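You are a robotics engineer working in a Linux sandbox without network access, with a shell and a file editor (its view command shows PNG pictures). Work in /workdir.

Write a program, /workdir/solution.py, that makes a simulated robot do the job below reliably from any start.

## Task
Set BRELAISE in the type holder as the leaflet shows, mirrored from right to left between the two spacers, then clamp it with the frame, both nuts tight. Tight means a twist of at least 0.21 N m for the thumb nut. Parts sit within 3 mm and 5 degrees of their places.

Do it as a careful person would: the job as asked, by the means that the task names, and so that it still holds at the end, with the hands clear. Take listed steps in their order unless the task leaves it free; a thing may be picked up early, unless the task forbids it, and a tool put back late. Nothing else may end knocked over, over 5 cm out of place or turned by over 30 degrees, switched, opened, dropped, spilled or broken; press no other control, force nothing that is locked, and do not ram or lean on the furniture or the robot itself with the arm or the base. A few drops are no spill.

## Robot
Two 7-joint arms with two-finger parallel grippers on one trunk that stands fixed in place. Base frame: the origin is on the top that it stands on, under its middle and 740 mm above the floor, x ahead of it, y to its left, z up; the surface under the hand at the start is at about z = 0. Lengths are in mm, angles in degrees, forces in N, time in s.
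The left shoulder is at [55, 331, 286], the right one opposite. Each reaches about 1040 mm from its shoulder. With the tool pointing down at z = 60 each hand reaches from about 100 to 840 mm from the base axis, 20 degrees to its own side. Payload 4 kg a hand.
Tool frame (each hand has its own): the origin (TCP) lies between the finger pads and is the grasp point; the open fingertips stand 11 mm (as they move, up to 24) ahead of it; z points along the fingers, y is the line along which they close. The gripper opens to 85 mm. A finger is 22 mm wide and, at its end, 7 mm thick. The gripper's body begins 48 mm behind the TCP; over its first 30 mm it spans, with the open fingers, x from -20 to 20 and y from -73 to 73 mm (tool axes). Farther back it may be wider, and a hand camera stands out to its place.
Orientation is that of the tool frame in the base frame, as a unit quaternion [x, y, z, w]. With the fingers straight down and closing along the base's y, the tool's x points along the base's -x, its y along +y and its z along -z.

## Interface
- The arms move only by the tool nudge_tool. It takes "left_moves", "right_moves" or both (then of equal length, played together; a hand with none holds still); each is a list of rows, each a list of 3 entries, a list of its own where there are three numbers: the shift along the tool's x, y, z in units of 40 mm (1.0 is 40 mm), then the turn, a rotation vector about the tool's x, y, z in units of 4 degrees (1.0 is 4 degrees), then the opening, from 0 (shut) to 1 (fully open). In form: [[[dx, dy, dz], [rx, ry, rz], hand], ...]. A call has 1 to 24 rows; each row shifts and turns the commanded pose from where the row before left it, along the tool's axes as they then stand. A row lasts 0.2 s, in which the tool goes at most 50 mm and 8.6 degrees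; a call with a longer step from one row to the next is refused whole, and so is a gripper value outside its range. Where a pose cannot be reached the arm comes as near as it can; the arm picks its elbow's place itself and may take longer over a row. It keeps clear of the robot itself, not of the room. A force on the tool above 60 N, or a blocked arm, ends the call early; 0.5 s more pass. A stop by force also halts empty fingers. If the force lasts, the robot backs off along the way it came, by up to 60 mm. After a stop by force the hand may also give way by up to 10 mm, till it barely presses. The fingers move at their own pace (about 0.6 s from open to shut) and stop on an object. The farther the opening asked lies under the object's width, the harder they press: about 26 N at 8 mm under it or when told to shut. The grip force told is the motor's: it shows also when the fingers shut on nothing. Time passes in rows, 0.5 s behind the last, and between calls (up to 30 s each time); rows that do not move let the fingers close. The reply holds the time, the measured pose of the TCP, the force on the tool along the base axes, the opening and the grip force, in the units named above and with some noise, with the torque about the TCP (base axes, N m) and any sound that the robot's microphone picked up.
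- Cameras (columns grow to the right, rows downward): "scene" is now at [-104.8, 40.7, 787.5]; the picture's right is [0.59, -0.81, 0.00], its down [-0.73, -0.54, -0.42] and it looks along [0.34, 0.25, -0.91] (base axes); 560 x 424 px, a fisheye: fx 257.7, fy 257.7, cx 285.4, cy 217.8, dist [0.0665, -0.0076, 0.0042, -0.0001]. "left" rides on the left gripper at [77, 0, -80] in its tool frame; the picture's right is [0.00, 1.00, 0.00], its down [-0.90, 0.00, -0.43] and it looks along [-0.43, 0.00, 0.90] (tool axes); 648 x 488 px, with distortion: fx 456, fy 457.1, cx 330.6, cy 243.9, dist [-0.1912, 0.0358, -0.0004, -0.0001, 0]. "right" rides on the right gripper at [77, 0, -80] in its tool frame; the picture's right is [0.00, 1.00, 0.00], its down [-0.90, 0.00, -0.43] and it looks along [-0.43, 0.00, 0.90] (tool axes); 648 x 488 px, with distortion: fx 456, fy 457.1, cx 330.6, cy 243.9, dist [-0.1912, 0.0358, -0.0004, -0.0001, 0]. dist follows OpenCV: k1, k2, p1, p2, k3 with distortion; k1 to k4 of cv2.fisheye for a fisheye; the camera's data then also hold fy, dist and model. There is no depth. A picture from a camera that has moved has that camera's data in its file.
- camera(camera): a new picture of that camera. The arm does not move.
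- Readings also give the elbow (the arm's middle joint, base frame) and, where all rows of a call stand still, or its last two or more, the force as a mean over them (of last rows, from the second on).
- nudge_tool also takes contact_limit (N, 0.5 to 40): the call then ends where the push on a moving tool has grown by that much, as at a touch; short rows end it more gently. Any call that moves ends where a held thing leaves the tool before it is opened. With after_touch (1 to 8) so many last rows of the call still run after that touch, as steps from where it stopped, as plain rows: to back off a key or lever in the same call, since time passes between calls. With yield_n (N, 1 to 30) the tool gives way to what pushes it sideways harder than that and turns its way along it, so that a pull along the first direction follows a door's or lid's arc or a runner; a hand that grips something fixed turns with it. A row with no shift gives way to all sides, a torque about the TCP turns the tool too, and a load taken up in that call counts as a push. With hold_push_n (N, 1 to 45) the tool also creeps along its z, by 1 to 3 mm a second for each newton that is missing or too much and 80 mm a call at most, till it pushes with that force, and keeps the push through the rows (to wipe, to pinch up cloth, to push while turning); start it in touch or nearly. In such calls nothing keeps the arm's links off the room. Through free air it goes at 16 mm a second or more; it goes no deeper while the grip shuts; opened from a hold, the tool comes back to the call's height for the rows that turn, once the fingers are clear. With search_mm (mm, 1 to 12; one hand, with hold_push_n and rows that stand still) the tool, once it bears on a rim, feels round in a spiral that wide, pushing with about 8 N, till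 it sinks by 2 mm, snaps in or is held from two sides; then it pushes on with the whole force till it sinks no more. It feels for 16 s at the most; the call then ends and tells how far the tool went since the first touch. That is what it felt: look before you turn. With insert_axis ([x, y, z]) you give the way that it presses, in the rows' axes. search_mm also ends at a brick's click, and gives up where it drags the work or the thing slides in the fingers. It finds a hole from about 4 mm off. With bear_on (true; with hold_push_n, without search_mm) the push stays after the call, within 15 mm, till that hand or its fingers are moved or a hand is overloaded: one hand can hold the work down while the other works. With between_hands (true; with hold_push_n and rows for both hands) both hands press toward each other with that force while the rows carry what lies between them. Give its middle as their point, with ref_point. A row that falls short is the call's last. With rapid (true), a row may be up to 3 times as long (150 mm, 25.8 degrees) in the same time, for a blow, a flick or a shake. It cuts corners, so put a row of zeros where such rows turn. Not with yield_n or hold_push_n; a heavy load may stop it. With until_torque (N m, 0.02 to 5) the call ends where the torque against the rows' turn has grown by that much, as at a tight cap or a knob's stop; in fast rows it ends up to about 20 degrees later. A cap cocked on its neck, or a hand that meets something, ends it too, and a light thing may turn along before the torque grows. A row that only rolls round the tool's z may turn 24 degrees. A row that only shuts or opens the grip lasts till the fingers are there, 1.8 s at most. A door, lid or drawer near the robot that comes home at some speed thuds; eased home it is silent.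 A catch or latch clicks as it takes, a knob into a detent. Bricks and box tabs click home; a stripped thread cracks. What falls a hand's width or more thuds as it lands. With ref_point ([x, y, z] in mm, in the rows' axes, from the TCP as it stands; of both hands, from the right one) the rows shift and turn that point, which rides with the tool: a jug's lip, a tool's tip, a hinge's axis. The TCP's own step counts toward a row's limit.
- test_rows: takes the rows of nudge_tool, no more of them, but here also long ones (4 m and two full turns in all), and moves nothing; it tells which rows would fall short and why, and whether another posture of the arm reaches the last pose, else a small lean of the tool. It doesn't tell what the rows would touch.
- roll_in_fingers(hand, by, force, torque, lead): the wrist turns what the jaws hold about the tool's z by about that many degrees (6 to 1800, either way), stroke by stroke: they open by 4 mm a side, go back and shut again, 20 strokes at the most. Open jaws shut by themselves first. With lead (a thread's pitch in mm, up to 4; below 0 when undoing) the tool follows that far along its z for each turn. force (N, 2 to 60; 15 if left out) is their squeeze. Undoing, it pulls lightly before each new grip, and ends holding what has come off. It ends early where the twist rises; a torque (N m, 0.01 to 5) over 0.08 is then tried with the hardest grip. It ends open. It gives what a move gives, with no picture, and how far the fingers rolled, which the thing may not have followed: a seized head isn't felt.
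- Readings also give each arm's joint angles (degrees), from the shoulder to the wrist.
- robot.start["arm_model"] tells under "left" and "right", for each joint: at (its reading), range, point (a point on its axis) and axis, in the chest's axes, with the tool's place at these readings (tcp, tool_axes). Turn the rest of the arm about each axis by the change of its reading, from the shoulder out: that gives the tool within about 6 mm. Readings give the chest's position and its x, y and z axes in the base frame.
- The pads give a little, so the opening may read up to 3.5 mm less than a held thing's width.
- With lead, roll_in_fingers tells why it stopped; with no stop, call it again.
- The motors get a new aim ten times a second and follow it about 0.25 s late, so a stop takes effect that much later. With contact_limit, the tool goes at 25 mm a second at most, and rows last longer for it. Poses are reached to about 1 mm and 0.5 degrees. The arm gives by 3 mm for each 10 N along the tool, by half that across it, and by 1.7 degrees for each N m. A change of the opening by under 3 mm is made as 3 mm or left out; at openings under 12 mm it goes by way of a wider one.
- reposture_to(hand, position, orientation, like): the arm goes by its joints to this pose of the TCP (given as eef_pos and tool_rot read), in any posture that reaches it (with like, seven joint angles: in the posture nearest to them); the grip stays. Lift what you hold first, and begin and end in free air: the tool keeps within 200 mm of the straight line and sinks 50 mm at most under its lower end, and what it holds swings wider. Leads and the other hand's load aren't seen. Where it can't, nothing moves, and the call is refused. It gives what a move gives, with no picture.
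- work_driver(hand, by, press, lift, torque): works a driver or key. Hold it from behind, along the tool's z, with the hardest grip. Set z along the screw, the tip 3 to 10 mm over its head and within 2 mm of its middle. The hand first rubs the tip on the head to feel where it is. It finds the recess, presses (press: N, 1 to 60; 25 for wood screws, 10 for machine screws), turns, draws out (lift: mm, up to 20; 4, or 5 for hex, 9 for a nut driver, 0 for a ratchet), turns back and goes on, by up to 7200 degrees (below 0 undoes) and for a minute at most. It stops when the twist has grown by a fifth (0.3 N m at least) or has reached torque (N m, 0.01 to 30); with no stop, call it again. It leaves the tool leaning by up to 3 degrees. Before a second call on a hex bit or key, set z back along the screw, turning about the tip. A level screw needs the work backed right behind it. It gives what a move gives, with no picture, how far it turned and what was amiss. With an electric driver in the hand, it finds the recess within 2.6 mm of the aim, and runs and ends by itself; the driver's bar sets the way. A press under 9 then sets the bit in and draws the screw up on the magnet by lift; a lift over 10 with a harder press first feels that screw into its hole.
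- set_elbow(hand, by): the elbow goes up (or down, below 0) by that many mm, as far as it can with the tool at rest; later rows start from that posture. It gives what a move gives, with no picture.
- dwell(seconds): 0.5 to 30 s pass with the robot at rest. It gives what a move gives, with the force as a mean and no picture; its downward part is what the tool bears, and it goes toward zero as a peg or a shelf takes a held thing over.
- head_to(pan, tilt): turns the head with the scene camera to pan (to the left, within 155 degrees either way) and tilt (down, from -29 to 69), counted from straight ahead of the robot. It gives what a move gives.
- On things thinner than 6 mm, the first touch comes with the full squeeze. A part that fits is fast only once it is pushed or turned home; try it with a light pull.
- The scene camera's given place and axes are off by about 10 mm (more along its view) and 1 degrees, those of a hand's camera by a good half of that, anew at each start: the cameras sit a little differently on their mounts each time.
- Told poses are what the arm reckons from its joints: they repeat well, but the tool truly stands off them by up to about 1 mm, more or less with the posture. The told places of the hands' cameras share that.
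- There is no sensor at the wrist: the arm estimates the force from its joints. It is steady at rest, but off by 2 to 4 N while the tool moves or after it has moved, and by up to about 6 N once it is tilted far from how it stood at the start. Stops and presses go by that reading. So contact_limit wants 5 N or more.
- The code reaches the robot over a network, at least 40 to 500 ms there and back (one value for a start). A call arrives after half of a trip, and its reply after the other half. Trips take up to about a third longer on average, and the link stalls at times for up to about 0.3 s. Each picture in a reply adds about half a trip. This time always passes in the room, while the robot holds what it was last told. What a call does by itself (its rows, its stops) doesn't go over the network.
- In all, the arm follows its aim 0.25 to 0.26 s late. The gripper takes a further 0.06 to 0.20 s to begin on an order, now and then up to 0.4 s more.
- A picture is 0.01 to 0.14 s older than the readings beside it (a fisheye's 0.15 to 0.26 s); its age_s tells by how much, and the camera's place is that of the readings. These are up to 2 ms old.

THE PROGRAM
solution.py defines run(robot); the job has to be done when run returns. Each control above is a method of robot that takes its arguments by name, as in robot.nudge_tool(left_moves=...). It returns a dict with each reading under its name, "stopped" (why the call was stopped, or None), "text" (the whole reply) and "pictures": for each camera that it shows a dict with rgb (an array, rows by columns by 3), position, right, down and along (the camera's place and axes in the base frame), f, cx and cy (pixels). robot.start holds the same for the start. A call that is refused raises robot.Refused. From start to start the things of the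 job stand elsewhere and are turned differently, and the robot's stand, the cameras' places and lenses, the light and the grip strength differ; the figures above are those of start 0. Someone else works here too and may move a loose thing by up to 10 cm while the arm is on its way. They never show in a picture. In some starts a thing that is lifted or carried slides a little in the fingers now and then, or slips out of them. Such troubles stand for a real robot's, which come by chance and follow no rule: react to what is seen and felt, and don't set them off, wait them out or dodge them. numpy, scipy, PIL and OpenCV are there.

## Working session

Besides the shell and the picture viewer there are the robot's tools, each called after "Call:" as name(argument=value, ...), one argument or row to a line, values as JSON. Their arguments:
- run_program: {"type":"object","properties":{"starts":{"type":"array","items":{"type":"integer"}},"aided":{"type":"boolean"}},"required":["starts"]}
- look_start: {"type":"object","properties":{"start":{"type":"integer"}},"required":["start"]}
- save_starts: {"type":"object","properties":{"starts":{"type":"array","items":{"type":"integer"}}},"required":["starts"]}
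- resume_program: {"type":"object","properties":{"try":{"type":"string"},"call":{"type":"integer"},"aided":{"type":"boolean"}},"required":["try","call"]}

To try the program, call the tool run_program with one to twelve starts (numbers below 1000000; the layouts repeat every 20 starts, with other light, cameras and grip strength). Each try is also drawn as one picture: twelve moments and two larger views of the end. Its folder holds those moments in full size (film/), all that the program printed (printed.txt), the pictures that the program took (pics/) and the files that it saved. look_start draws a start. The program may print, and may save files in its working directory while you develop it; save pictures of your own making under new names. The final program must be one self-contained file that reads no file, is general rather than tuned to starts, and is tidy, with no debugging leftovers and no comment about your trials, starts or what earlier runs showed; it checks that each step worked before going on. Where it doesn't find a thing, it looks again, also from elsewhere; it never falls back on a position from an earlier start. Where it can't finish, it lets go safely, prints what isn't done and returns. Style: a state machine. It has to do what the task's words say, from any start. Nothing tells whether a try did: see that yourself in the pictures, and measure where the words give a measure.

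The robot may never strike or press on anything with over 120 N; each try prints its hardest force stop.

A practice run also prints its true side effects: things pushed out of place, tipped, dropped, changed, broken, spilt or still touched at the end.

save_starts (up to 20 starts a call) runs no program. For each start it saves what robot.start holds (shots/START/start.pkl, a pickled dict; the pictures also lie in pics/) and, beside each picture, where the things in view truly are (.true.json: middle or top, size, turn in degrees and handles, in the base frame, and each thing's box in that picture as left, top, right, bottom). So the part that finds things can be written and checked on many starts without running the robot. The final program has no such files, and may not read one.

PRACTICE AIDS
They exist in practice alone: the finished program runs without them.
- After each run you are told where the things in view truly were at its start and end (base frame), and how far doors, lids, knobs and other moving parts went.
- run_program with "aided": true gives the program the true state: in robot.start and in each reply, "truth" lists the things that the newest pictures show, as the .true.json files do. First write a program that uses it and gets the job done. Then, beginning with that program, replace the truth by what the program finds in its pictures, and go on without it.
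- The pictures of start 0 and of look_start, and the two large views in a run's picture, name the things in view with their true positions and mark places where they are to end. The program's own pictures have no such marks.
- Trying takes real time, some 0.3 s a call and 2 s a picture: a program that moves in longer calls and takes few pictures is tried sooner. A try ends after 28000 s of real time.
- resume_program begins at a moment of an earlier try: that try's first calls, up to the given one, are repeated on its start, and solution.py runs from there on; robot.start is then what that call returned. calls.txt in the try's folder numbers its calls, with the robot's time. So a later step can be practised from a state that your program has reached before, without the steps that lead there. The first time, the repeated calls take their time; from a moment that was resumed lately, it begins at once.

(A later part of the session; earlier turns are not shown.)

```bash
cd /workdir; ls -la dev; wc -l dev/p*.py; cat dev/p0_head.py dev/p1_geom.py dev/p2_arm.py
```

```text
total 160
drwxr-xr-x 2 agent agent  4096 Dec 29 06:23 .
drwxr-xr-x 7 agent agent  4096 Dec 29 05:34 ..
-rw-r--r-- 1 agent agent  2972 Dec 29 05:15 base0.py
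-rw-r--r-- 1 agent agent  1428 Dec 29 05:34 dbg.py
-rw-r--r-- 1 agent agent  1297 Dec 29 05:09 exp1.py
-rw-r--r-- 1 agent agent  1512 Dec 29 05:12 exp2.py
-rw-r--r-- 1 agent agent  2094 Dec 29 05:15 exp3.py
-rw-r--r-- 1 agent agent  2059 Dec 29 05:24 exp4.py
-rw-r--r-- 1 agent agent  2145 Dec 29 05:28 exp5.py
-rw-r--r-- 1 agent agent  2826 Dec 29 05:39 exp6.py
-rw-r--r-- 1 agent agent  2415 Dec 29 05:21 geofit.py
-rw-r--r-- 1 agent agent  1744 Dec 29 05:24 kin0.py
-rw-r--r-- 1 agent agent  2949 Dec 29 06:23 ld.py
-rw-r--r-- 1 agent agent  2258 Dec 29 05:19 off.py
-rw-r--r-- 1 agent agent   433 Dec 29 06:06 p0_head.py
-rw-r--r-- 1 agent agent  3661 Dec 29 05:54 p1_geom.py
-rw-r--r-- 1 agent agent 12787 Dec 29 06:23 p2_arm.py
-rw-r--r-- 1 agent agent 14984 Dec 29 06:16 p3_cam.py
-rw-r--r-- 1 agent agent  7810 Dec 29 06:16 p4_things.py
-rw-r--r-- 1 agent agent 16660 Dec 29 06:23 p5_see.py
-rw-r--r-- 1 agent agent 10122 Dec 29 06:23 p6_bench.py
-rw-r--r-- 1 agent agent 14865 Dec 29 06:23 p7_plan.py
-rw-r--r-- 1 agent agent  1562 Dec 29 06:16 t4.py
-rw-r--r-- 1 agent agent  2170 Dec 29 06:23 t7.py
   14 dev/p0_head.py
  113 dev/p1_geom.py
  257 dev/p2_arm.py
  295 dev/p3_cam.py
  177 dev/p4_things.py
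  326 dev/p5_see.py
  199 dev/p6_bench.py
  292 dev/p7_plan.py
 1673 total
"""Set BRELAISE in the foil type holder, clamp it with the frame and tighten both thumb nuts."""

from dataclasses import dataclass, replace
from enum import Enum, auto
from functools import cached_property, lru_cache
from itertools import product
from operator import itemgetter

import cv2
import numpy as np
from numpy.linalg import inv, norm
from scipy.spatial.distance import cdist
from scipy.spatial.transform import Rotation

# ---------------------------------------------------------------------------------------------
# Poses (4 x 4 matrices, mm and degrees)
# ---------------------------------------------------------------------------------------------

X, Y, Z = 0, 1, 2


def turn(axis, degrees):
    """Pose, or array of poses, turned about one axis."""
    angle = np.radians(np.asarray(degrees, float))
    out = np.zeros(angle.shape + (4, 4))
    i, j = (axis + 1) % 3, (axis + 2) % 3
    out[..., axis, axis] = out[..., 3, 3] = 1
    out[..., i, i] = out[..., j, j] = np.cos(angle)
    out[..., j, i] = np.sin(angle)
    out[..., i, j] = -np.sin(angle)
    return out


def shift(x=0.0, y=0.0, z=0.0):
    out = np.eye(4)
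    out[:3, 3] = x, y, z
    return out


def pose(rotation, position):
    out = shift(*position)
    out[:3, :3] = rotation
    return out


def flat(x, y, z, yaw):
    return shift(x, y, z) @ turn(Z, yaw)


def twist(step):
    """Pose from a shift and a rotation vector, six numbers in all."""
    return pose(cv2.Rodrigues(np.radians(step[3:6]))[0], step[:3])


def untwist(matrix):
    return np.r_[matrix[:3, 3], Rotation.from_matrix(matrix[:3, :3]).as_rotvec(degrees=True)]


def apply(matrix, points):
    return np.asarray(points, float) @ np.swapaxes(matrix[..., :3, :3], -1, -2) + matrix[..., None, :3, 3]


def yaw_of(matrix):
    return np.degrees(np.arctan2(matrix[1, 0], matrix[0, 0]))


def wrap(degrees, period=360):
    return (degrees + period / 2) % period - period / 2


def gap(a, b):
    """Distance and angle between two poses."""
    step = untwist(inv(a) @ b)
    return norm(step[:3]), norm(step[3:])


def apart(a, b):
    """Distance between two poses as seen from above."""
    return norm(a[:2, 3] - b[:2, 3])


def between(a, b, count):
    """Evenly spaced poses on the straight way from a (left out) to b."""
    step = untwist(inv(a) @ b)
    return [a @ twist(step * k / count) for k in range(1, count + 1)]


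def to_segment(points, a, b):
    along = np.clip(((points - a) * (b - a)).sum(-1) / np.maximum(((b - a) ** 2).sum(-1), 1e-9), 0, 1)
    return norm(points - a - along[..., None] * (b - a), axis=-1)


DOWN = turn(Y, 180)


class Boxes:
    """Oriented boxes, each given as the pose of its middle and its size."""

    def __init__(self, boxes):
        self.inverse = inv(np.array([middle for middle, _ in boxes]))
        self.middle = np.array([middle[:3, 3] for middle, _ in boxes])
        self.half = np.array([size for _, size in boxes], float) / 2

    def distance(self, points, within=80.0):
        """Distance of each point from the nearest box, told up to `within`."""
        out = np.full(len(points), within)
        near = cdist(self.middle, points) < (norm(self.half, axis=1) + within)[:, None]
        box, point = np.nonzero(near)
        local = np.einsum("nij,nj->ni", self.inverse[box, :3, :3], points[point]) + self.inverse[box, :3, 3]
        beyond = np.abs(local) - self.half[box]
        np.minimum.at(out, point, norm(np.maximum(beyond, 0), axis=1) + np.minimum(beyond.max(1), 0))
        return out

    def hides(self, points, eye):
        """Whether a box lies between each point and the eye."""
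        start = apply(self.inverse, points)
        way = apply(self.inverse, [eye]) - start + 1e-9
        half = self.half[:, None] - 0.35
        a, b = (-half - start) / way, (half - start) / way
        return (np.maximum(np.minimum(a, b).max(-1), 0) < np.minimum(np.maximum(a, b).min(-1), 1)).any(0)


def corners_of(boxes):
    return np.vstack([apply(middle, list(product(*[(-side / 2, side / 2) for side in size])))
                      for middle, size in boxes])


# ---------------------------------------------------------------------------------------------
# The arms: shape, reach and motion
# ---------------------------------------------------------------------------------------------

FULL_OPENING = 85.0
JOINT_LIMITS = np.array([160, 120, 175, 141.5, 150, 112, 158])
STRAIGHTEST_ELBOW = 24
BODY_MARGIN = 12.5
MAST = [((0, 0, 0), (0, 0, 12), 45), ((-25, 0, 85), (35, 0, 85), 28), ((0, 0, 100), (-160, 0, 750), 28)]


class Trouble(Exception):
    """A step did not work out as planned."""


def fingertip(opening):
    """How far the fingertips stand ahead of the TCP; the fingers swing on a four-bar linkage."""
    return np.sqrt(57.15 ** 2 - (opening / 2 - 6) ** 2) - 32.45


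@lru_cache(256)
def hand_spheres(opening):
    """The hand as spheres (x, y, z, radius, margin) in the tool frame."""
    tip, half = fingertip(opening), opening / 2
    finger = [(x, half + 3.2, tip - back, 3.3, 0) for x in (-7.7, -2.6, 2.6, 7.7) for back in (8, 14, 22, 33)]
    finger += [(x, half + 3.2, tip - 3.3, 3.3, 0) for x in (-6.4, 0, 6.4)]
    finger += [(x, half + y, tip - back, 1, 0) for x in (-10, 10) for y in (1, 5.5) for back in (4.5, 9, 15)]
    finger += [(x, half + 8.5, tip - back, 5.5, 0) for x in (-2.5, 2.5) for back in (11, 19, 28)]
    finger += [(x, half + 7, tip - 44, 9, 1) for x in (-11, 11)]
    finger += [(x, half + 23, tip - 48, 10, 1) for x in (-5, 5)]
    finger += [(0, 50 + 0.15 * opening, back, 13, 1) for back in (-48, -68, -88)] + [(0, 20, -62, 22, 1)]
    finger = np.array(finger)
    body = [(0, 0, -105, 40, 0), (0, 0, -140, 41, 0), (-35, 0, -87, 17, 0), (81, 0, -89, 22, 4)]
    body += [(54, y, -148, 19, 1) for y in (-30, 0, 30)]
    return np.vstack([finger, finger * [1, -1, 1, 1, 1], body])


class Arm:
    """One arm. Plans keep the elbow straight above the line from shoulder to wrist."""

    def __init__(self, link, name):
        self.link, self.name = link, name
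        start = link.reading
        model = start["arm_model"][name]
        point = np.array(model["point"] + [model["tcp"]]) + start["chest position"]
        axis = np.array(model["axis"])
        self.shoulder = np.array([*point[0, :2], point[1, 2]])
        links = [(point[end] - point[end - 2]) @ axis[end - 1] for end in (3, 5, 7)]
        self.upper, self.fore, self.hand = np.abs(links)
        self.sign = np.ones(7)
        self.sign[::2] = np.sign([axis[0, 2], *links])
        self.side = np.sign(self.shoulder[1])
        self.aim = self.pose()
        self.opening = FULL_OPENING
        self.camera = HandCamera(start["pictures"][name], self.aim)
        self.load = None
        self.parked = False
        self.other = None

    def read(self, what):
        return np.array(self.link.reading[f"{self.name}_{what}"], float)

    def pose(self):
        return pose(Rotation.from_quat(self.read("tool_rot")).as_matrix(), self.read("eef_pos"))

    def angles(self):
        return self.read("joint angles") * self.sign

    def width(self):
        return float(self.read("gripper_width"))

    def forward(self, angles):
        """Elbow, wrist and tool pose at these joint angles."""
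        a = np.moveaxis(angles, -1, 0)
        elbow = shift(*self.shoulder) @ turn(Z, a[0]) @ turn(Y, a[1]) @ shift(z=self.upper)
        wrist = elbow @ turn(Z, a[2]) @ turn(Y, a[3]) @ shift(z=self.fore)
        tool = wrist @ turn(Z, a[4]) @ turn(Y, a[5]) @ turn(Z, a[6] + 180) @ shift(z=self.hand)
        return elbow[..., :3, 3], wrist[..., :3, 3], tool

    def inverse(self, tools, like=None):
        """Joint angles for tool poses, and whether they lie well within the joints' ranges."""
        tools = np.asarray(tools)
        reach = tools[..., :3, 3] - self.hand * tools[..., :3, 2] - self.shoulder
        bend = np.arccos(np.clip(((reach ** 2).sum(-1) - self.upper ** 2 - self.fore ** 2)
                                 / (2 * self.upper * self.fore), -1, 1))
        lean = (np.arctan2(norm(reach[..., :2], axis=-1), reach[..., 2])
                - np.arctan2(self.fore * np.sin(bend), self.upper + self.fore * np.cos(bend)))
        a1, a2, a4 = np.degrees([np.arctan2(reach[..., 1], reach[..., 0]), lean, bend])
        rest = turn(Y, -a2 - a4) @ turn(Z, -a1) @ tools @ turn(Z, 180)
        a5, a6, a7 = np.degrees([np.arctan2(rest[..., 1, 2], rest[..., 0, 2]),
                                 np.arccos(np.clip(rest[..., 2, 2], -1, 1)),
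                                 np.arctan2(rest[..., 2, 1], -rest[..., 2, 0])])
        plain = np.stack([a1, a2, 0 * a1, a4, a5, a6, a7], -1)
        flipped = np.stack([a1, a2, 0 * a1, a4, wrap(a5 + 180), -a6, wrap(a7 + 180)], -1)
        if like is None:
            flip = np.abs(a5) > 90
        else:
            flip = np.abs(flipped - like).sum(-1) < np.abs(plain - like).sum(-1)
        angles = np.where(flip[..., None], flipped, plain)
        fits = (np.abs(angles) <= JOINT_LIMITS).all(-1) & (a4 > STRAIGHTEST_ELBOW)
        return angles, fits & (norm(reach[..., :2], axis=-1) > 110)

    def reaches(self, stroke):
        """Whether the arm can follow strokes (..., poses, 4, 4) in one posture; also the first angles."""
        first, _ = self.inverse(stroke[..., 0, :, :])
        angles, fits = self.inverse(stroke, first[..., None, :])
        smooth = np.abs(angles - first[..., None, :]).max((-1, -2)) < 50
        return fits.all(-1) & smooth & (np.abs(angles[..., 5]).min(-1) > 10), first

    def capsules(self):
        """The arm as it now stands, as capsules (from, to, radius)."""
        elbow, wrist, tool = self.forward(self.angles())
        across = apply(tool, [(0, -45, -50), (0, 45, -50), (-20, 0, -110), (60, 0, -110), (0, 0, -60)])
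        return [(self.shoulder, elbow, 52), (elbow, wrist, 48), (wrist, across[4], 46),
                (across[0], across[1], 32), (across[2], across[3], 50), (across[4], tool[:3, 3], 45)]

    def body(self):
        columns = [(arm.shoulder * [1, 1, 0], arm.shoulder, 46) for arm in (self, self.other)]
        return columns + [(np.array(a, float), np.array(b, float), radius) for a, b, radius in MAST]

    def room(self, angles, boxes, opening, load=None, other=True):
        """The least room that arm, hand and load have from the things and the robot itself."""
        elbow, wrist, tool = self.forward(np.atleast_2d(angles))
        spheres = hand_spheres(round(opening, 1))
        count = len(spheres)
        if load is not None:
            spheres = np.vstack([spheres, load])
        hand = apply(tool, spheres[:, :3])
        links = [apply(tool, [(0, 0, -self.hand * k) for k in (0.6, 0.73, 0.86, 1)])]
        links += [(wrist + (elbow - wrist) * k)[:, None] for k in np.linspace(0.15, 1, 7)]
        points = np.concatenate([hand] + links, 1)
        radius = np.r_[spheres[:, 3], [44] * 3, [47] * 8]
        margin = np.r_[spheres[:, 4], [10] * 11]
        free = np.minimum(boxes.distance(points.reshape(-1, 3)).reshape(points.shape[:2]), points[..., 2])
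        least = (free - radius - margin).min()
        for a, b, size in self.body() + (self.other.capsules() if other else []):
            least = min(least, (to_segment(points, a, b) - radius).min() - size - BODY_MARGIN)
        own = to_segment(hand[:, :count], self.shoulder, elbow[:, None]) - radius[:count]
        return min(least, own.min() - 48 - BODY_MARGIN)

    def rows(self, poses):
        rows, last = [], self.aim
        for tool in poses:
            step = untwist(inv(last) @ tool)
            rows.append([(step[:3] / 40).tolist(), (step[3:] / 4).tolist(), self.opening / FULL_OPENING])
            last = tool
        return rows

    def follow(self, poses, **options):
        """Go through these poses, one a row. Returns why the arm stopped early, or None."""
        for first in range(0, len(poses), 24):
            part = poses[first:first + 24]
            reply = self.link.call("nudge_tool", **{f"{self.name}_moves": self.rows(part)}, **options)
            why = reply["stopped"] or ("out of reach" if "out of reach" in reply["text"] else None)
            self.aim = self.pose() if why else part[-1]
            if why:
                return why
        return None

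    def line(self, tool, step=25.0, rest=0, **options):
        """Go straight to a pose, at most `step` mm a row, and stand still for `rest` rows."""
        distance, angle = gap(self.aim, tool)
        count = max(1, int(np.ceil(max(distance / step, angle / 8))))
        return self.follow(between(self.aim, tool, count) + [tool] * rest, **options)

    def grip(self, opening, rest=1):
        self.opening = float(np.clip(opening, 0, FULL_OPENING))
        return self.follow([self.aim] * rest)

    def path(self, corners):
        """Joint angles along a way by the joints, eased at both ends, a row's worth apart."""
        legs = []
        for a, b in zip(corners, corners[1:]):
            fine = a + (b - a) * np.linspace(0, 1, 25)[:, None]
            tools = self.forward(fine)[2]
            distance, angle = np.max([gap(p, q) for p, q in zip(tools, tools[1:])], 0) * 24
            count = int(np.ceil(max(distance / 46, angle / 8, np.abs(b - a).max() / 10, 1)))
            speed = np.r_[0.5, np.ones(count), 0.4, 0.15]
            legs.append(a + (b - a) * (np.cumsum(speed) / speed.sum())[:, None])
        return legs

    def route(self, goal, boxes):
        """Corners, in joint angles, of a clear way from here to the goal."""
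        here = self.inverse(self.aim, self.angles())[0]
        ends = self.forward(np.array([here, goal]))[2]
        opening = max(self.opening, self.width())
        slack = min(0.0, self.room(np.array([here, goal]), boxes, opening, self.load))

        def clear(a, b):
            span = max(np.abs(b - a)[:4].max() / 1.5, np.abs(b - a)[4:].max() / 4)
            fine = a + (b - a) * np.linspace(0, 1, int(span) + 3)[:, None]
            return self.room(fine, boxes, opening, self.load) >= slack - 0.5

        if clear(here, goal):
            return [here, goal]
        for rise in (35, 80, 150, 240):
            (up, over), fits = self.inverse(shift(z=rise) @ ends, np.array([here, goal]))
            for corners in ([here, (up + over) / 2, goal], [here, up, goal], [here, over, goal],
                            [here, up, over, goal]):
                if fits.all() and all(clear(a, b) for a, b in zip(corners, corners[1:])):
                    return corners
        chance = np.random.default_rng(0)
        for spread in np.linspace(0.3, 1.5, 150):
            by = here + (goal - here) * chance.random(7) + spread * chance.normal(0, [25, 15, 0, 20, 20, 20, 50])
            by[1] -= 10 * spread
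            if (np.abs(by) < JOINT_LIMITS).all() and clear(here, by) and clear(by, goal):
                return [here, by, goal]
        raise Trouble(f"no clear way for the {self.name} hand")

    def reposture(self, angles):
        tool = self.forward(angles)[2]
        try:
            reply = self.link.call("reposture_to", hand=self.name, position=tool[:3, 3].tolist(),
                                   orientation=Rotation.from_matrix(tool[:3, :3]).as_quat().tolist(),
                                   like=(angles * self.sign).tolist())
        except self.link.robot.Refused:
            return "out of reach"
        self.aim = self.pose() if reply["stopped"] else tool
        return reply["stopped"]

    def travel(self, tool, boxes):
        """Go to a pose on a clear way, and end in the planned posture."""
        goal, _ = self.inverse(tool)
        corners = self.route(goal, boxes)
        if np.abs(self.angles() - corners[0]).max() > 30:
            self.reposture(corners[0])
        why, legs = None, self.path(corners)
        way = np.vstack(legs)
        if np.abs(way[:, 5]).min() > 14 and np.abs(way[:, 6]).max() < 165:
            why = self.follow(list(self.forward(way)[2]) + [tool])
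        else:
            for leg in legs:
                parts = int(np.ceil(np.abs(leg[-1] - leg[0])[:6].max() / 60)) or 1
                for part in np.array_split(leg, parts):
                    why = why or self.reposture(part[-1])
        if why in (None, "out of reach") and (why or np.abs(self.angles() - goal).max() > 22):
            why = self.reposture(goal) and why
        if why:
            raise Trouble(f"the {self.name} hand was stopped on its way: {why}")


class Link:
    """The calls to the robot, with the newest readings."""

    def __init__(self, robot):
        self.robot, self.reading = robot, robot.start

    def call(self, control, **arguments):
        reply = getattr(self.robot, control)(**arguments)
        if "clock" in reply:
            self.reading = reply
        return reply

    def picture(self, camera):
        return self.call("camera", camera=camera)["pictures"][camera]
```

```bash
cd /workdir; cat dev/p3_cam.py dev/p4_things.py
```

```text
# ---------------------------------------------------------------------------------------------
# Cameras and the fitting of shapes to edges
# ---------------------------------------------------------------------------------------------

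# Hue, its reach to either side, least saturation and least value, with the table as white.
COLOURS = {"red": (3, 11, 0.5, 0.5), "orange": (27, 7, 0.45, 0.4), "brass": (50, 35, 0.3, 0.08),
           "blue": (215, 13, 0.3, 0.12), "pink": (-11, 10, 0.24, 0.4), "mat": (183, 18, 0.2, 0.2)}


def told_pose(picture):
    left, _, right = np.linalg.svd(np.stack([picture["right"], picture["down"], picture["along"]], 1))
    return pose(left @ right, picture["position"])


class View:
    """A picture with the camera's pose; `tool` is the pose of the hand that took it.

    `white` is the colour in which this camera shows the bare table.
    """

    def __init__(self, picture, camera, tool=None, white=(180, 180, 180)):
        self.picture, self.rgb = picture, np.ascontiguousarray(picture["rgb"])
        self.camera, self.tool, self.white = camera, tool, np.float32(white)
        self.focal = np.array([picture["f"], picture.get("fy", picture["f"])], float)
        self.centre = np.array([picture["cx"], picture["cy"]], float)
        self.fisheye = picture.get("model") == "fisheye"
        self.bend = np.r_[picture.get("dist", []), np.zeros(5)][:5]
        self.tone = cv2.GaussianBlur(255 * (self.rgb.astype(np.float32) / 255) ** 0.7, (0, 0), 0.6)
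        self.hidden = np.ones(self.rgb.shape[:2], np.uint8)
        self.hidden[3:-3, 3:-3] = 0

    @property
    def eye(self):
        return self.camera[:3, 3]

    @cached_property
    def balanced(self):
        return cv2.GaussianBlur(self.rgb / self.white, (0, 0), 0.8)

    @cached_property
    def colours(self):
        """Masks of the colours by which the things are told apart."""
        hue, saturation, value = np.moveaxis(cv2.cvtColor(self.balanced, cv2.COLOR_RGB2HSV), -1, 0)
        masks = {name: (np.abs(wrap(hue - middle)) < reach) & (saturation > pale) & (value > dark)
                 for name, (middle, reach, pale, dark) in COLOURS.items()}
        masks["table"] = (saturation < 0.07) & (np.abs(value - 0.95) < 0.3)
        masks["black"] = (saturation < 0.3) & (value < 0.65)
        return {name: mask & (self.hidden == 0) for name, mask in masks.items()}

    @cached_property
    def steps(self):
        """For eight directions, how plainly each pixel shows an edge across it, from 0 to 1."""
        dx, dy = (cv2.Sobel(self.tone, -1, *order, scale=1 / 8) for order in ((1, 0), (0, 1)))
        xx, xy, yy = (cv2.GaussianBlur(part.mean(2), (0, 0), 0.8) for part in (dx * dx, dx * dy, dy * dy))
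        strength = np.sqrt(np.maximum([xx * np.cos(a) ** 2 + xy * np.sin(2 * a) + yy * np.sin(a) ** 2
                                       for a in np.arange(8) * np.pi / 8], 0))
        excess = np.maximum(strength - 1.6 * np.roll(strength, 4, 0) - 0.3, 0)
        return (excess / (excess + 2.5)).astype(np.float32)

    def only(self, colour):
        """The same view, showing nothing but where this colour is."""
        mask = np.uint8(self.colours[colour])[..., None] * np.uint8([120, 120, 120])
        view = View(dict(self.picture, rgb=cv2.GaussianBlur(mask, (0, 0), 1)), self.camera, self.tool)
        view.hidden = cv2.dilate(self.hidden, np.ones((7, 7), np.uint8))
        return view

    def scale(self, point):
        """Pixels for each millimetre near a point."""
        depth = norm(point - self.eye) if self.fisheye else (point - self.eye) @ self.camera[:3, 2]
        return self.focal[0] / max(depth, 30)

    def project(self, points):
        """Pixels of points; those behind or far beside the camera land outside the picture."""
        local = (np.asarray(points, float) - self.eye) @ self.camera[:3, :3]
        side = np.maximum(norm(local[..., :2], axis=-1), 1e-6)
        angle = np.arctan2(side, local[..., 2])
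        k = self.bend
        if self.fisheye:
            square = angle ** 2
            scale = angle * (1 + square * (k[0] + square * (k[1] + square * (k[2] + square * k[3])))) / side
            plane = local[..., :2] * scale[..., None]
        else:
            x, y = np.moveaxis(local[..., :2] * (np.tan(np.minimum(angle, 1.0)) / side)[..., None], -1, 0)
            square = x * x + y * y
            scale = 1 + square * (k[0] + square * (k[1] + square * k[4]))
            plane = np.stack([x * scale + 2 * k[2] * x * y + k[3] * (square + 2 * x * x),
                              y * scale + 2 * k[3] * x * y + k[2] * (square + 2 * y * y)], -1)
        return plane * self.focal + self.centre

    def rays(self, pixels):
        """Directions in the base frame that pixels look along."""
        matrix = np.array([[self.focal[0], 0, self.centre[0]], [0, self.focal[1], self.centre[1]], [0, 0, 1]])
        pixels = np.asarray(pixels, float).reshape(-1, 1, 2)
        if self.fisheye:
            plane = cv2.fisheye.undistortPoints(pixels, matrix, self.bend[:4])[:, 0]
        else:
            rounds = (cv2.TERM_CRITERIA_COUNT, 20, 0)
            plane = cv2.undistortPointsIter(pixels, matrix, self.bend, None, None, rounds)[:, 0]
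        return np.c_[plane, np.ones(len(plane))] @ self.camera[:3, :3].T

    def ground(self, pixels, height):
        """Where the rays of pixels meet a level plane."""
        rays = self.rays(pixels)
        return self.eye + rays * ((height - self.eye[2]) / np.minimum(rays[:, 2], -1e-3))[:, None]

    def at(self, image, pixels):
        """The values of an image, or of a stack of images, at the nearest pixels."""
        column, row = np.moveaxis(np.rint(pixels).astype(int), -1, 0)
        return image[..., np.clip(row, 0, image.shape[-2] - 1), np.clip(column, 0, image.shape[-1] - 1)]

    def shows(self, pixels):
        """Whether pixels lie in the picture and aren't hidden by the robot."""
        return self.at(self.hidden, pixels) == 0

    def cover(self, corners, grow=0, mask=None):
        """Mark the outline of a convex body in a mask."""
        mask = np.zeros_like(self.hidden) if mask is None else mask
        hull = cv2.convexHull(np.rint(self.project(corners)).astype(np.int32))
        cv2.fillConvexPoly(mask, hull, 1)
        return cv2.polylines(mask, [hull], True, 1, 2 * int(grow) + 1)

    def hide(self, corners, grow=3):
        self.cover(corners, grow, self.hidden)

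    def hide_capsules(self, capsules):
        ball = np.array([p for p in product((-1, 0, 1), repeat=3) if any(p)], float)
        ball /= norm(ball, axis=1)[:, None]
        for a, b, radius in capsules:
            stops = np.linspace(a, b, int(norm(b - a) / 60) + 2)
            for pair in zip(stops, stops[1:]):
                if (np.array(pair) - self.eye).dot(self.camera[:3, 2]).min() > radius:
                    self.hide(np.vstack([end + 1.05 * radius * ball for end in pair]))


def sample(image, pixels):
    """Values of an image at pixels (..., 2), interpolated."""
    rows, columns = image.shape[:2]
    x = np.clip(pixels[..., 0], 0, columns - 1.001)
    y = np.clip(pixels[..., 1], 0, rows - 1.001)
    i, j = y.astype(int), x.astype(int)
    u, v = (x - j).astype(np.float32), (y - i).astype(np.float32)
    if image.ndim == 3:
        u, v = u[..., None], v[..., None]
    return (image[i, j] * (1 - u) + image[i, j + 1] * u) * (1 - v) + (image[i + 1, j] * (1 - u) + image[i + 1, j + 1] * u) * v


def edge(a, b, spacing, trim=1.0):
    """Points along a straight edge, each with the edge's direction: rows of six numbers."""
    a, b = np.array(a, float), np.array(b, float)
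    length = norm(b - a)
    direction = (b - a) / length
    at = np.linspace(trim, length - trim, max(2, int(length / spacing)))[:, None]
    return np.c_[a + at * direction, np.tile(direction, (len(at), 1))]


def outline(length, width, z, spacing, trim=1.5):
    corners = [(x * length / 2, y * width / 2, z) for x, y in ((-1, -1), (1, -1), (1, 1), (-1, 1))]
    return np.vstack([edge(corners[k - 1], corners[k], spacing, trim) for k in range(4)])


def ring(x, z, radius, count):
    angle = np.arange(count) * 2 * np.pi / count
    cos, sin = np.cos(angle), np.sin(angle)
    return np.c_[x + radius * cos, radius * sin, z + 0 * cos, -sin, cos, 0 * cos]


def placed(matrix, edges):
    return np.c_[apply(matrix, edges[:, :3]), edges[:, 3:6] @ matrix[:3, :3].T]


def find_edges(view, edges, reach):
    """For each edge point, the sharpest step in the picture within `reach` pixels across it."""
    pixels = view.project(edges[:, :3])
    along = view.project(edges[:, :3] + 0.1 * edges[:, 3:6]) - pixels
    along /= np.maximum(norm(along, axis=1), 1e-9)[:, None]
    across = along[:, ::-1] * [1, -1]
    offsets = np.arange(-reach - 1, reach + 1.01, 0.5)
    line = pixels[:, None] + across[:, None] * offsets[:, None]
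    profile = sum(sample(view.tone, line + k * along[:, None]) for k in (-1.2, 0, 1.2)) / 3
    step = np.sqrt(((profile[:, 3:] - profile[:, :-3]) ** 2).mean(-1))
    offsets = offsets[3:] - 0.75
    best = (step * (1 - 0.4 * (offsets / reach) ** 2)).argmax(1)
    inner = np.clip(best, 1, len(offsets) - 2)
    before, peak, after = (step[np.arange(len(step)), inner + k] for k in (-1, 0, 1))
    offset = offsets[inner] + 0.25 * np.clip((before - after) / np.minimum(before - 2 * peak + after, -1e-6), -2, 2)
    return pixels + across * offset[:, None], across, np.where(best == inner, peak, 0)


@dataclass
class Fit:
    values: np.ndarray
    matched: float      # share of the edge points in view that lie on an edge of the picture
    shown: int          # number of edge points in view
    spread: np.ndarray  # standard deviation of the values


def fit_edges(model, prior, reaches, least_step=4.0, start=None):
    """Fit values so that the edges of model(values), a list of (view, edges), meet those pictured.

    The values are expected near zero, with the standard deviations in `prior`.
    """
    prior = np.asarray(prior, float)
    values = np.zeros(len(prior)) if start is None else np.array(start, float)

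    def pixels(at):
        return np.vstack([view.project(edges[:, :3]) for view, edges in model(at)])

    for reach in reaches:
        found = [(*find_edges(view, edges, reach), view.shows(view.project(edges[:, :3])))
                 for view, edges in model(values)]
        target, across, step, shown = (np.concatenate(column) for column in zip(*found))
        trust = shown * (step > least_step) * np.minimum(step / (3 * least_step), 1)
        here = pixels(values)
        slope = np.stack([((pixels(values + 0.01 * unit) - here) * across).sum(1) / 0.01
                          for unit in np.eye(len(values))], 1)
        miss, change = ((here - target) * across).sum(1), np.zeros(len(values))
        for scale in (reach, reach / 2, reach / 4, reach / 4):
            weight = trust / (1 + ((miss + slope @ change) / scale) ** 2) / 0.5 ** 2
            normal = slope.T @ (slope * weight[:, None]) + np.diag(prior ** -2)
            change = -np.linalg.solve(normal, slope.T @ (weight * miss) + values / prior ** 2)
        values = values + change
    on_edge = (trust > 0) & (np.abs(miss + slope @ change) < 0.8)
    return Fit(values, on_edge.sum() / max(shown.sum(), 1), int(shown.sum()), np.sqrt(np.diag(inv(normal))))


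def pad_edges(opening):
    """The edges of both finger pads that the hand's camera sees, in the tool frame."""
    pad = np.vstack([edge((-11, 0, -34), (-11, 0, -5), 1.2), edge((-6, 0, 0), (6, 0, 0), 0.9, 0.3),
                     edge((11, 1.43, -35), (11, 1.43, -5), 1.2), edge((10.05, 0, -2.1), (10.05, 6, -2.1), 0.8, 0.7),
                     edge((11, 1.4, -37.5), (11, 6.4, -37.5), 1.0)])
    pad += [0, opening / 2, fingertip(opening), 0, 0, 0]
    return np.vstack([pad, pad * [1, -1, 1, 1, -1, 1]])


class HandCamera:
    """A hand's camera, whose true place on its mount is found from pictures of the fingers."""

    def __init__(self, picture, tool):
        told = inv(tool) @ told_pose(picture)
        tilt = np.degrees(np.arctan2(-told[0, 2], told[2, 2]))
        self.told = shift(*told[:3, 3]) @ turn(Y, -tilt) @ turn(Z, 90)
        self.mount = self.told
        self.calibrated = False
        self.white = (180, 180, 180)

    def view(self, picture, tool, opening):
        """The picture's own axes are finer than the tool's reading, so they give the hand's turn."""
        tool = pose((told_pose(picture) @ inv(self.told))[:3, :3], tool[:3, 3])
        view = View(picture, tool @ self.mount, tool, self.white)
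        half, tip = opening / 2, fingertip(opening)
        for side in (-1, 1):
            for x, y, z in ((11, (0, 6.5), (0, -38)), (7.5, (6, 14), (-5, -45)), (20, (-2, 38), (-35, -55))):
                corners = [(a, side * (half + b), tip + c) for a, b, c in product((-x, x), y, z)]
                view.hide(apply(tool, corners), 3 if self.calibrated else 30)
        return view

    def calibrate(self, shots):
        """Fit the mount to (picture, opening) pairs taken over bare table. Returns the share matched."""
        views = [View(picture, self.told) for picture, _ in shots]
        offsets = np.array(list(product(np.arange(-24, 25, 1.5), np.arange(-18, 19), np.arange(-36, 37, 3))))
        contrast = 0
        for view, (_, opening) in zip(views, shots):
            shade = np.log(cv2.GaussianBlur(view.tone.mean(2), (0, 0), 2) + 5)
            inside, outside = view.at(shade, view.project(finger_probes(opening)[:, None] - offsets[:, None]))
            contrast = contrast + (outside - inside).mean(1)
        start = shift(*offsets[contrast.argmax()]) @ self.told

        def model(values):
            for view in views:
                view.camera = start @ twist(values)
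            return [(view, pad_edges(opening + extra)) for view, (_, opening), extra in zip(views, shots, values[6:])]

        fit = fit_edges(model, [10] * 3 + [2] * 3 + [0.15] * len(shots), (9, 6, 4, 2.5, 1.5, 1.5), 8)
        if fit.matched > 0.8:
            self.mount, self.calibrated = start @ twist(fit.values), True
            self.white = table_colour(views[0].rgb[60:300, 160:480].reshape(-1, 3))
        return self.calibrated


def table_colour(pixels):
    """The table's colour, from pixels that mostly show it."""
    pixels = pixels.astype(float)
    pale = np.ptp(pixels, axis=1) < 0.25 * pixels.max(1)
    bright = pixels[:, 1] >= np.median(pixels[:, 1])
    return np.median(pixels[pale & bright] if (pale & bright).any() else pixels, 0)


def finger_probes(opening):
    """Points just inside and just outside the outline of the pads' dark faces."""
    inside = [(-9, 0, z) for z in (-8, -16, -24)] + [(x, 0, -2) for x in (-4, 0, 4, 7)]
    outside = [(-11, -1.5, z) for z in (-8, -16, -24)] + [(x, -1, 1) for x in (-4, 0, 4)] + [(11, 1, 2)]
    probes = np.array([inside, outside]) + [0, opening / 2, fingertip(opening)]
    return np.concatenate([probes, probes * [1, -1, 1]], 1)


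# ---------------------------------------------------------------------------------------------
# The things of the job. Each has its origin under its middle, x to the right and z up; y points
# to the top of a letter and along the holder's handle.
# ---------------------------------------------------------------------------------------------

WORD = "BRELAISE"
FOOT, HEAD = 30.0, 24.0                     # lengths of a block below and above its shoulders
SHOULDER, FACE, RELIEF = 9.0, 20.0, 23.0    # heights on a block
STROKE = 3.2
CHANNEL_LENGTH, CHANNEL_WIDTH, CHANNEL_FLOOR, HOLDER_TOP = 167.7, 31.0, 17.4, 25.4
STUD_PLACE, STUD_TOP = 106.0, 44.0
HANDLE_PLACE, HANDLE_HEIGHT = 85.5, 20.0
FRAME_THICKNESS, NUT_HEIGHT, NUT_RADIUS = 6.0, 15.0, 14.0
TRAY_FLOOR, FRAME_REST = 4.0, 16.0


def arc(x, y, wide, high, first, last):
    angle = np.radians(np.linspace(first, last, 13))
    return list(zip(x + wide * np.cos(angle), y + high * np.sin(angle)))


def bowl(stem, top, bottom, wide):
    return [(stem, top), *arc(0, (top + bottom) / 2, wide, (top - bottom) / 2, 90, -90), (stem, bottom)]


# The width of each block, and the middle lines of its letter as it prints.
GLYPHS = {
    "A": (21, [[(-7.5, -8), (0, 8), (7.5, -8)], [(-4.5, -3.2), (4.5, -3.2)]]),
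    "B": (18, [[(-6, -8), (-6, 8)], bowl(-6, 8, 0.3, 5.1), bowl(-6, 0.3, -8, 6)]),
    "E": (17, [[(5.5, 8), (-5.5, 8), (-5.5, -8), (5.5, -8)], [(-5.5, 0.3), (3.3, 0.3)]]),
    "I": (12, [[(0, 8), (0, -8)], [(-3, 8), (3, 8)], [(-3, -8), (3, -8)]]),
    "L": (16, [[(-5, 8), (-5, -8), (5, -8)]]),
    "P": (18, [[(-6, -8), (-6, 8)], bowl(-6, 8, -1, 5.2)]),
    "R": (19, [[(-6.5, -8), (-6.5, 8)], bowl(-6.5, 8, -0.3, 5.6), [(0, -0.3), (6.5, -8)]]),
    "S": (18, [arc(0, 4, 5.76, 4, 25, 270), arc(0, -4, 5.76, 4, 90, -155)]),
    "T": (20, [[(0, 8), (0, -8)], [(-6.8, 8), (6.8, 8)]]),
}


@dataclass(frozen=True, eq=False)
class Shape:
    name: str
    boxes: list         # poses and sizes of the boxes that make it up
    edges: np.ndarray
    period: int = 360   # it looks the same when turned by this about its z
    width: float = 0.0

    @cached_property
    def solid(self):
        return Boxes(self.boxes)

    @cached_property
    def corners(self):
        return corners_of(self.boxes)

    @cached_property
    def middle(self):
        return (self.corners.min(0) + self.corners.max(0)) / 2

    def lying(self, rotation):
        """Its pose when it lies turned like this, with its middle above the origin."""
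        turned = rotation @ shift(*-self.middle)
        return shift(z=-apply(turned, self.corners)[:, 2].min()) @ turned


def slab(length, width, bottom, top, x=0.0, y=0.0):
    return shift(x, y, (bottom + top) / 2), (length, width, top - bottom)


def walls(length, width, inner_length, inner_width, bottom, top):
    """Four boxes round an opening."""
    end, side = (length - inner_length) / 2, (width - inner_width) / 2
    return ([slab(end, width, bottom, top, x=k * (length - end) / 2) for k in (-1, 1)]
            + [slab(length, side, bottom, top, y=k * (width - side) / 2) for k in (-1, 1)])


@lru_cache(None)
def glyph_image(letter):
    """The mirrored letter as seen from above: 10 pixels a millimetre, rows along y, 401 a side."""
    x, y = np.meshgrid(*[np.arange(-200, 201) / 10] * 2)
    near = (np.abs(x) < 11) & (np.abs(y) < 11)
    points = np.c_[-x[near], y[near]]
    away = np.min([to_segment(points, np.array(a), np.array(b))
                   for line in GLYPHS[letter][1] for a, b in zip(line, line[1:])], 0)
    image = np.zeros(x.shape, np.float32)
    image[near] = away < STROKE / 2
    return image


def glyph_edges(letter):
    edges = []
    for contour in cv2.findContours(glyph_image(letter).astype(np.uint8), cv2.RETR_LIST, cv2.CHAIN_APPROX_NONE)[0]:
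        points = contour[:, 0] / 10 - 20
        along = np.roll(points, -5, 0) - np.roll(points, 5, 0)
        rows = np.c_[points, np.full(len(points), RELIEF), along / norm(along, axis=1)[:, None], 0 * along[:, 0]]
        edges.append(rows[::16])
    return np.vstack(edges)


def block_shape(name, width, period=360):
    half = [(FOOT / 2, 0), (FOOT / 2, SHOULDER), (HEAD / 2, SHOULDER), (HEAD / 2, FACE)]
    profile = half + [(-y, z) for y, z in reversed(half)]
    edges = [edge((-width / 2, y, z), (width / 2, y, z), 2) for y, z in profile]
    edges += [edge((x, *a), (x, *b), 2) for x in (-width / 2, width / 2)
              for a, b in zip(profile, profile[1:] + profile[:1]) if abs(a[0] - b[0]) + abs(a[1] - b[1]) > 4]
    boxes = [slab(width, FOOT, 0, SHOULDER), slab(width, HEAD, 0, FACE)]
    if name != "spacer":
        boxes.append(slab(width - 3, 19, 0, RELIEF))
    if name in GLYPHS:
        edges.append(glyph_edges(name))
    return Shape(name, boxes, np.vstack(edges), period, width)


def tray_shape(name, length, width, height):
    boxes = [slab(length, width, 0, TRAY_FLOOR)] + walls(length, width, length - 7, width - 7, 0, height)
    edges = [outline(length, width, z, 7, 14) for z in (1, height - 0.3)]
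    return Shape(name, boxes, np.vstack(edges), 180)


def holder_shape():
    boxes = [slab(250, 78, 0, 8), slab(244, 46, 0, CHANNEL_FLOOR), slab(8, 32, 16, 24, y=38), slab(22, 68, 9, 31, y=HANDLE_PLACE)]
    boxes += walls(244, 46, CHANNEL_LENGTH, CHANNEL_WIDTH, 0, HOLDER_TOP)
    boxes += [slab(6, 6, 0, STUD_TOP, x=x) for x in (-STUD_PLACE, STUD_PLACE)]
    edges = [outline(249.5, 77.5, 7.8, 7, 5), outline(244, 46, HOLDER_TOP, 4, 3), outline(244, 46, 8, 12, 5),
             outline(CHANNEL_LENGTH, CHANNEL_WIDTH, HOLDER_TOP, 2.5),
             outline(CHANNEL_LENGTH, CHANNEL_WIDTH, CHANNEL_FLOOR, 10)]
    edges += [edge((x, 62, HANDLE_HEIGHT), (x, 104, HANDLE_HEIGHT), 4) for x in (-11.2, 11.2)]
    return Shape("holder", boxes, np.vstack(edges))


def frame_shape():
    edges = [outline(244, 50, FRAME_THICKNESS, 4), outline(169, 26.3, FRAME_THICKNESS, 3), outline(244, 50, 0, 6)]
    edges += [ring(x, FRAME_THICKNESS, 3.75, 10) for x in (-STUD_PLACE, STUD_PLACE)]
    return Shape("frame", walls(244, 50, 169, 26.3, 0, FRAME_THICKNESS), np.vstack(edges), 180)


def nut_shape():
    middle, size = slab(1.96 * NUT_RADIUS, 0.39 * NUT_RADIUS, 0, NUT_HEIGHT)
    edges = [ring(0, NUT_HEIGHT, NUT_RADIUS, 48), ring(0, 0, NUT_RADIUS, 32), ring(0, NUT_HEIGHT, 3.15, 12)]
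    return Shape("nut", [(turn(Z, 22.5 * k) @ middle, size) for k in range(8)], np.vstack(edges), 1)


def leaflet_shape():
    board = shift(y=-96, z=3) @ turn(X, 61) @ shift(y=148.5)
    boxes = [(board @ shift(z=-40), (420, 297, 80)), slab(420, 100, 0, 200, y=50)]
    return Shape("leaflet", boxes, placed(board, outline(420, 297, 0, 12, 6)))


LETTERS = {name: block_shape(name, width, 180 if name in "IS" else 360) for name, (width, _) in GLYPHS.items()}
SPACER = block_shape("spacer", 14, 180)
UNREAD = [block_shape("block", width, 180) for width in (12.5, 17, 20.5)]
HOLDER, FRAME, NUT, LEAFLET = holder_shape(), frame_shape(), nut_shape(), leaflet_shape()
TYPE_TRAY, CLAMP_TRAY = tray_shape("type tray", 200, 190, 11), tray_shape("clamp tray", 270, 150, 16)
CLOTH_TRAY = Shape("cloth tray", [slab(190, 210, 0, 40), slab(150, 170, 0, 50)],
                   np.vstack([outline(189.5, 209.5, 39.8, 7, 20), outline(184, 204, 39.8, 7, 20)]), 180)
ROW = [SPACER, *(LETTERS[name] for name in WORD), SPACER]


@dataclass(eq=False)
class Thing:
    shape: Shape
    pose: np.ndarray
    doubt: float = 0.0      # how far it may stand from that pose

    def boxes(self, grow=0.0):
        return [(self.pose @ middle, np.add(size, 2 * grow)) for middle, size in self.shape.boxes]

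    def corners(self):
        return apply(self.pose, self.shape.corners)

    def middle(self):
        return apply(self.pose, [self.shape.middle])[0]

    def upright(self):
        return self.pose[2, 2] > 0.95
```

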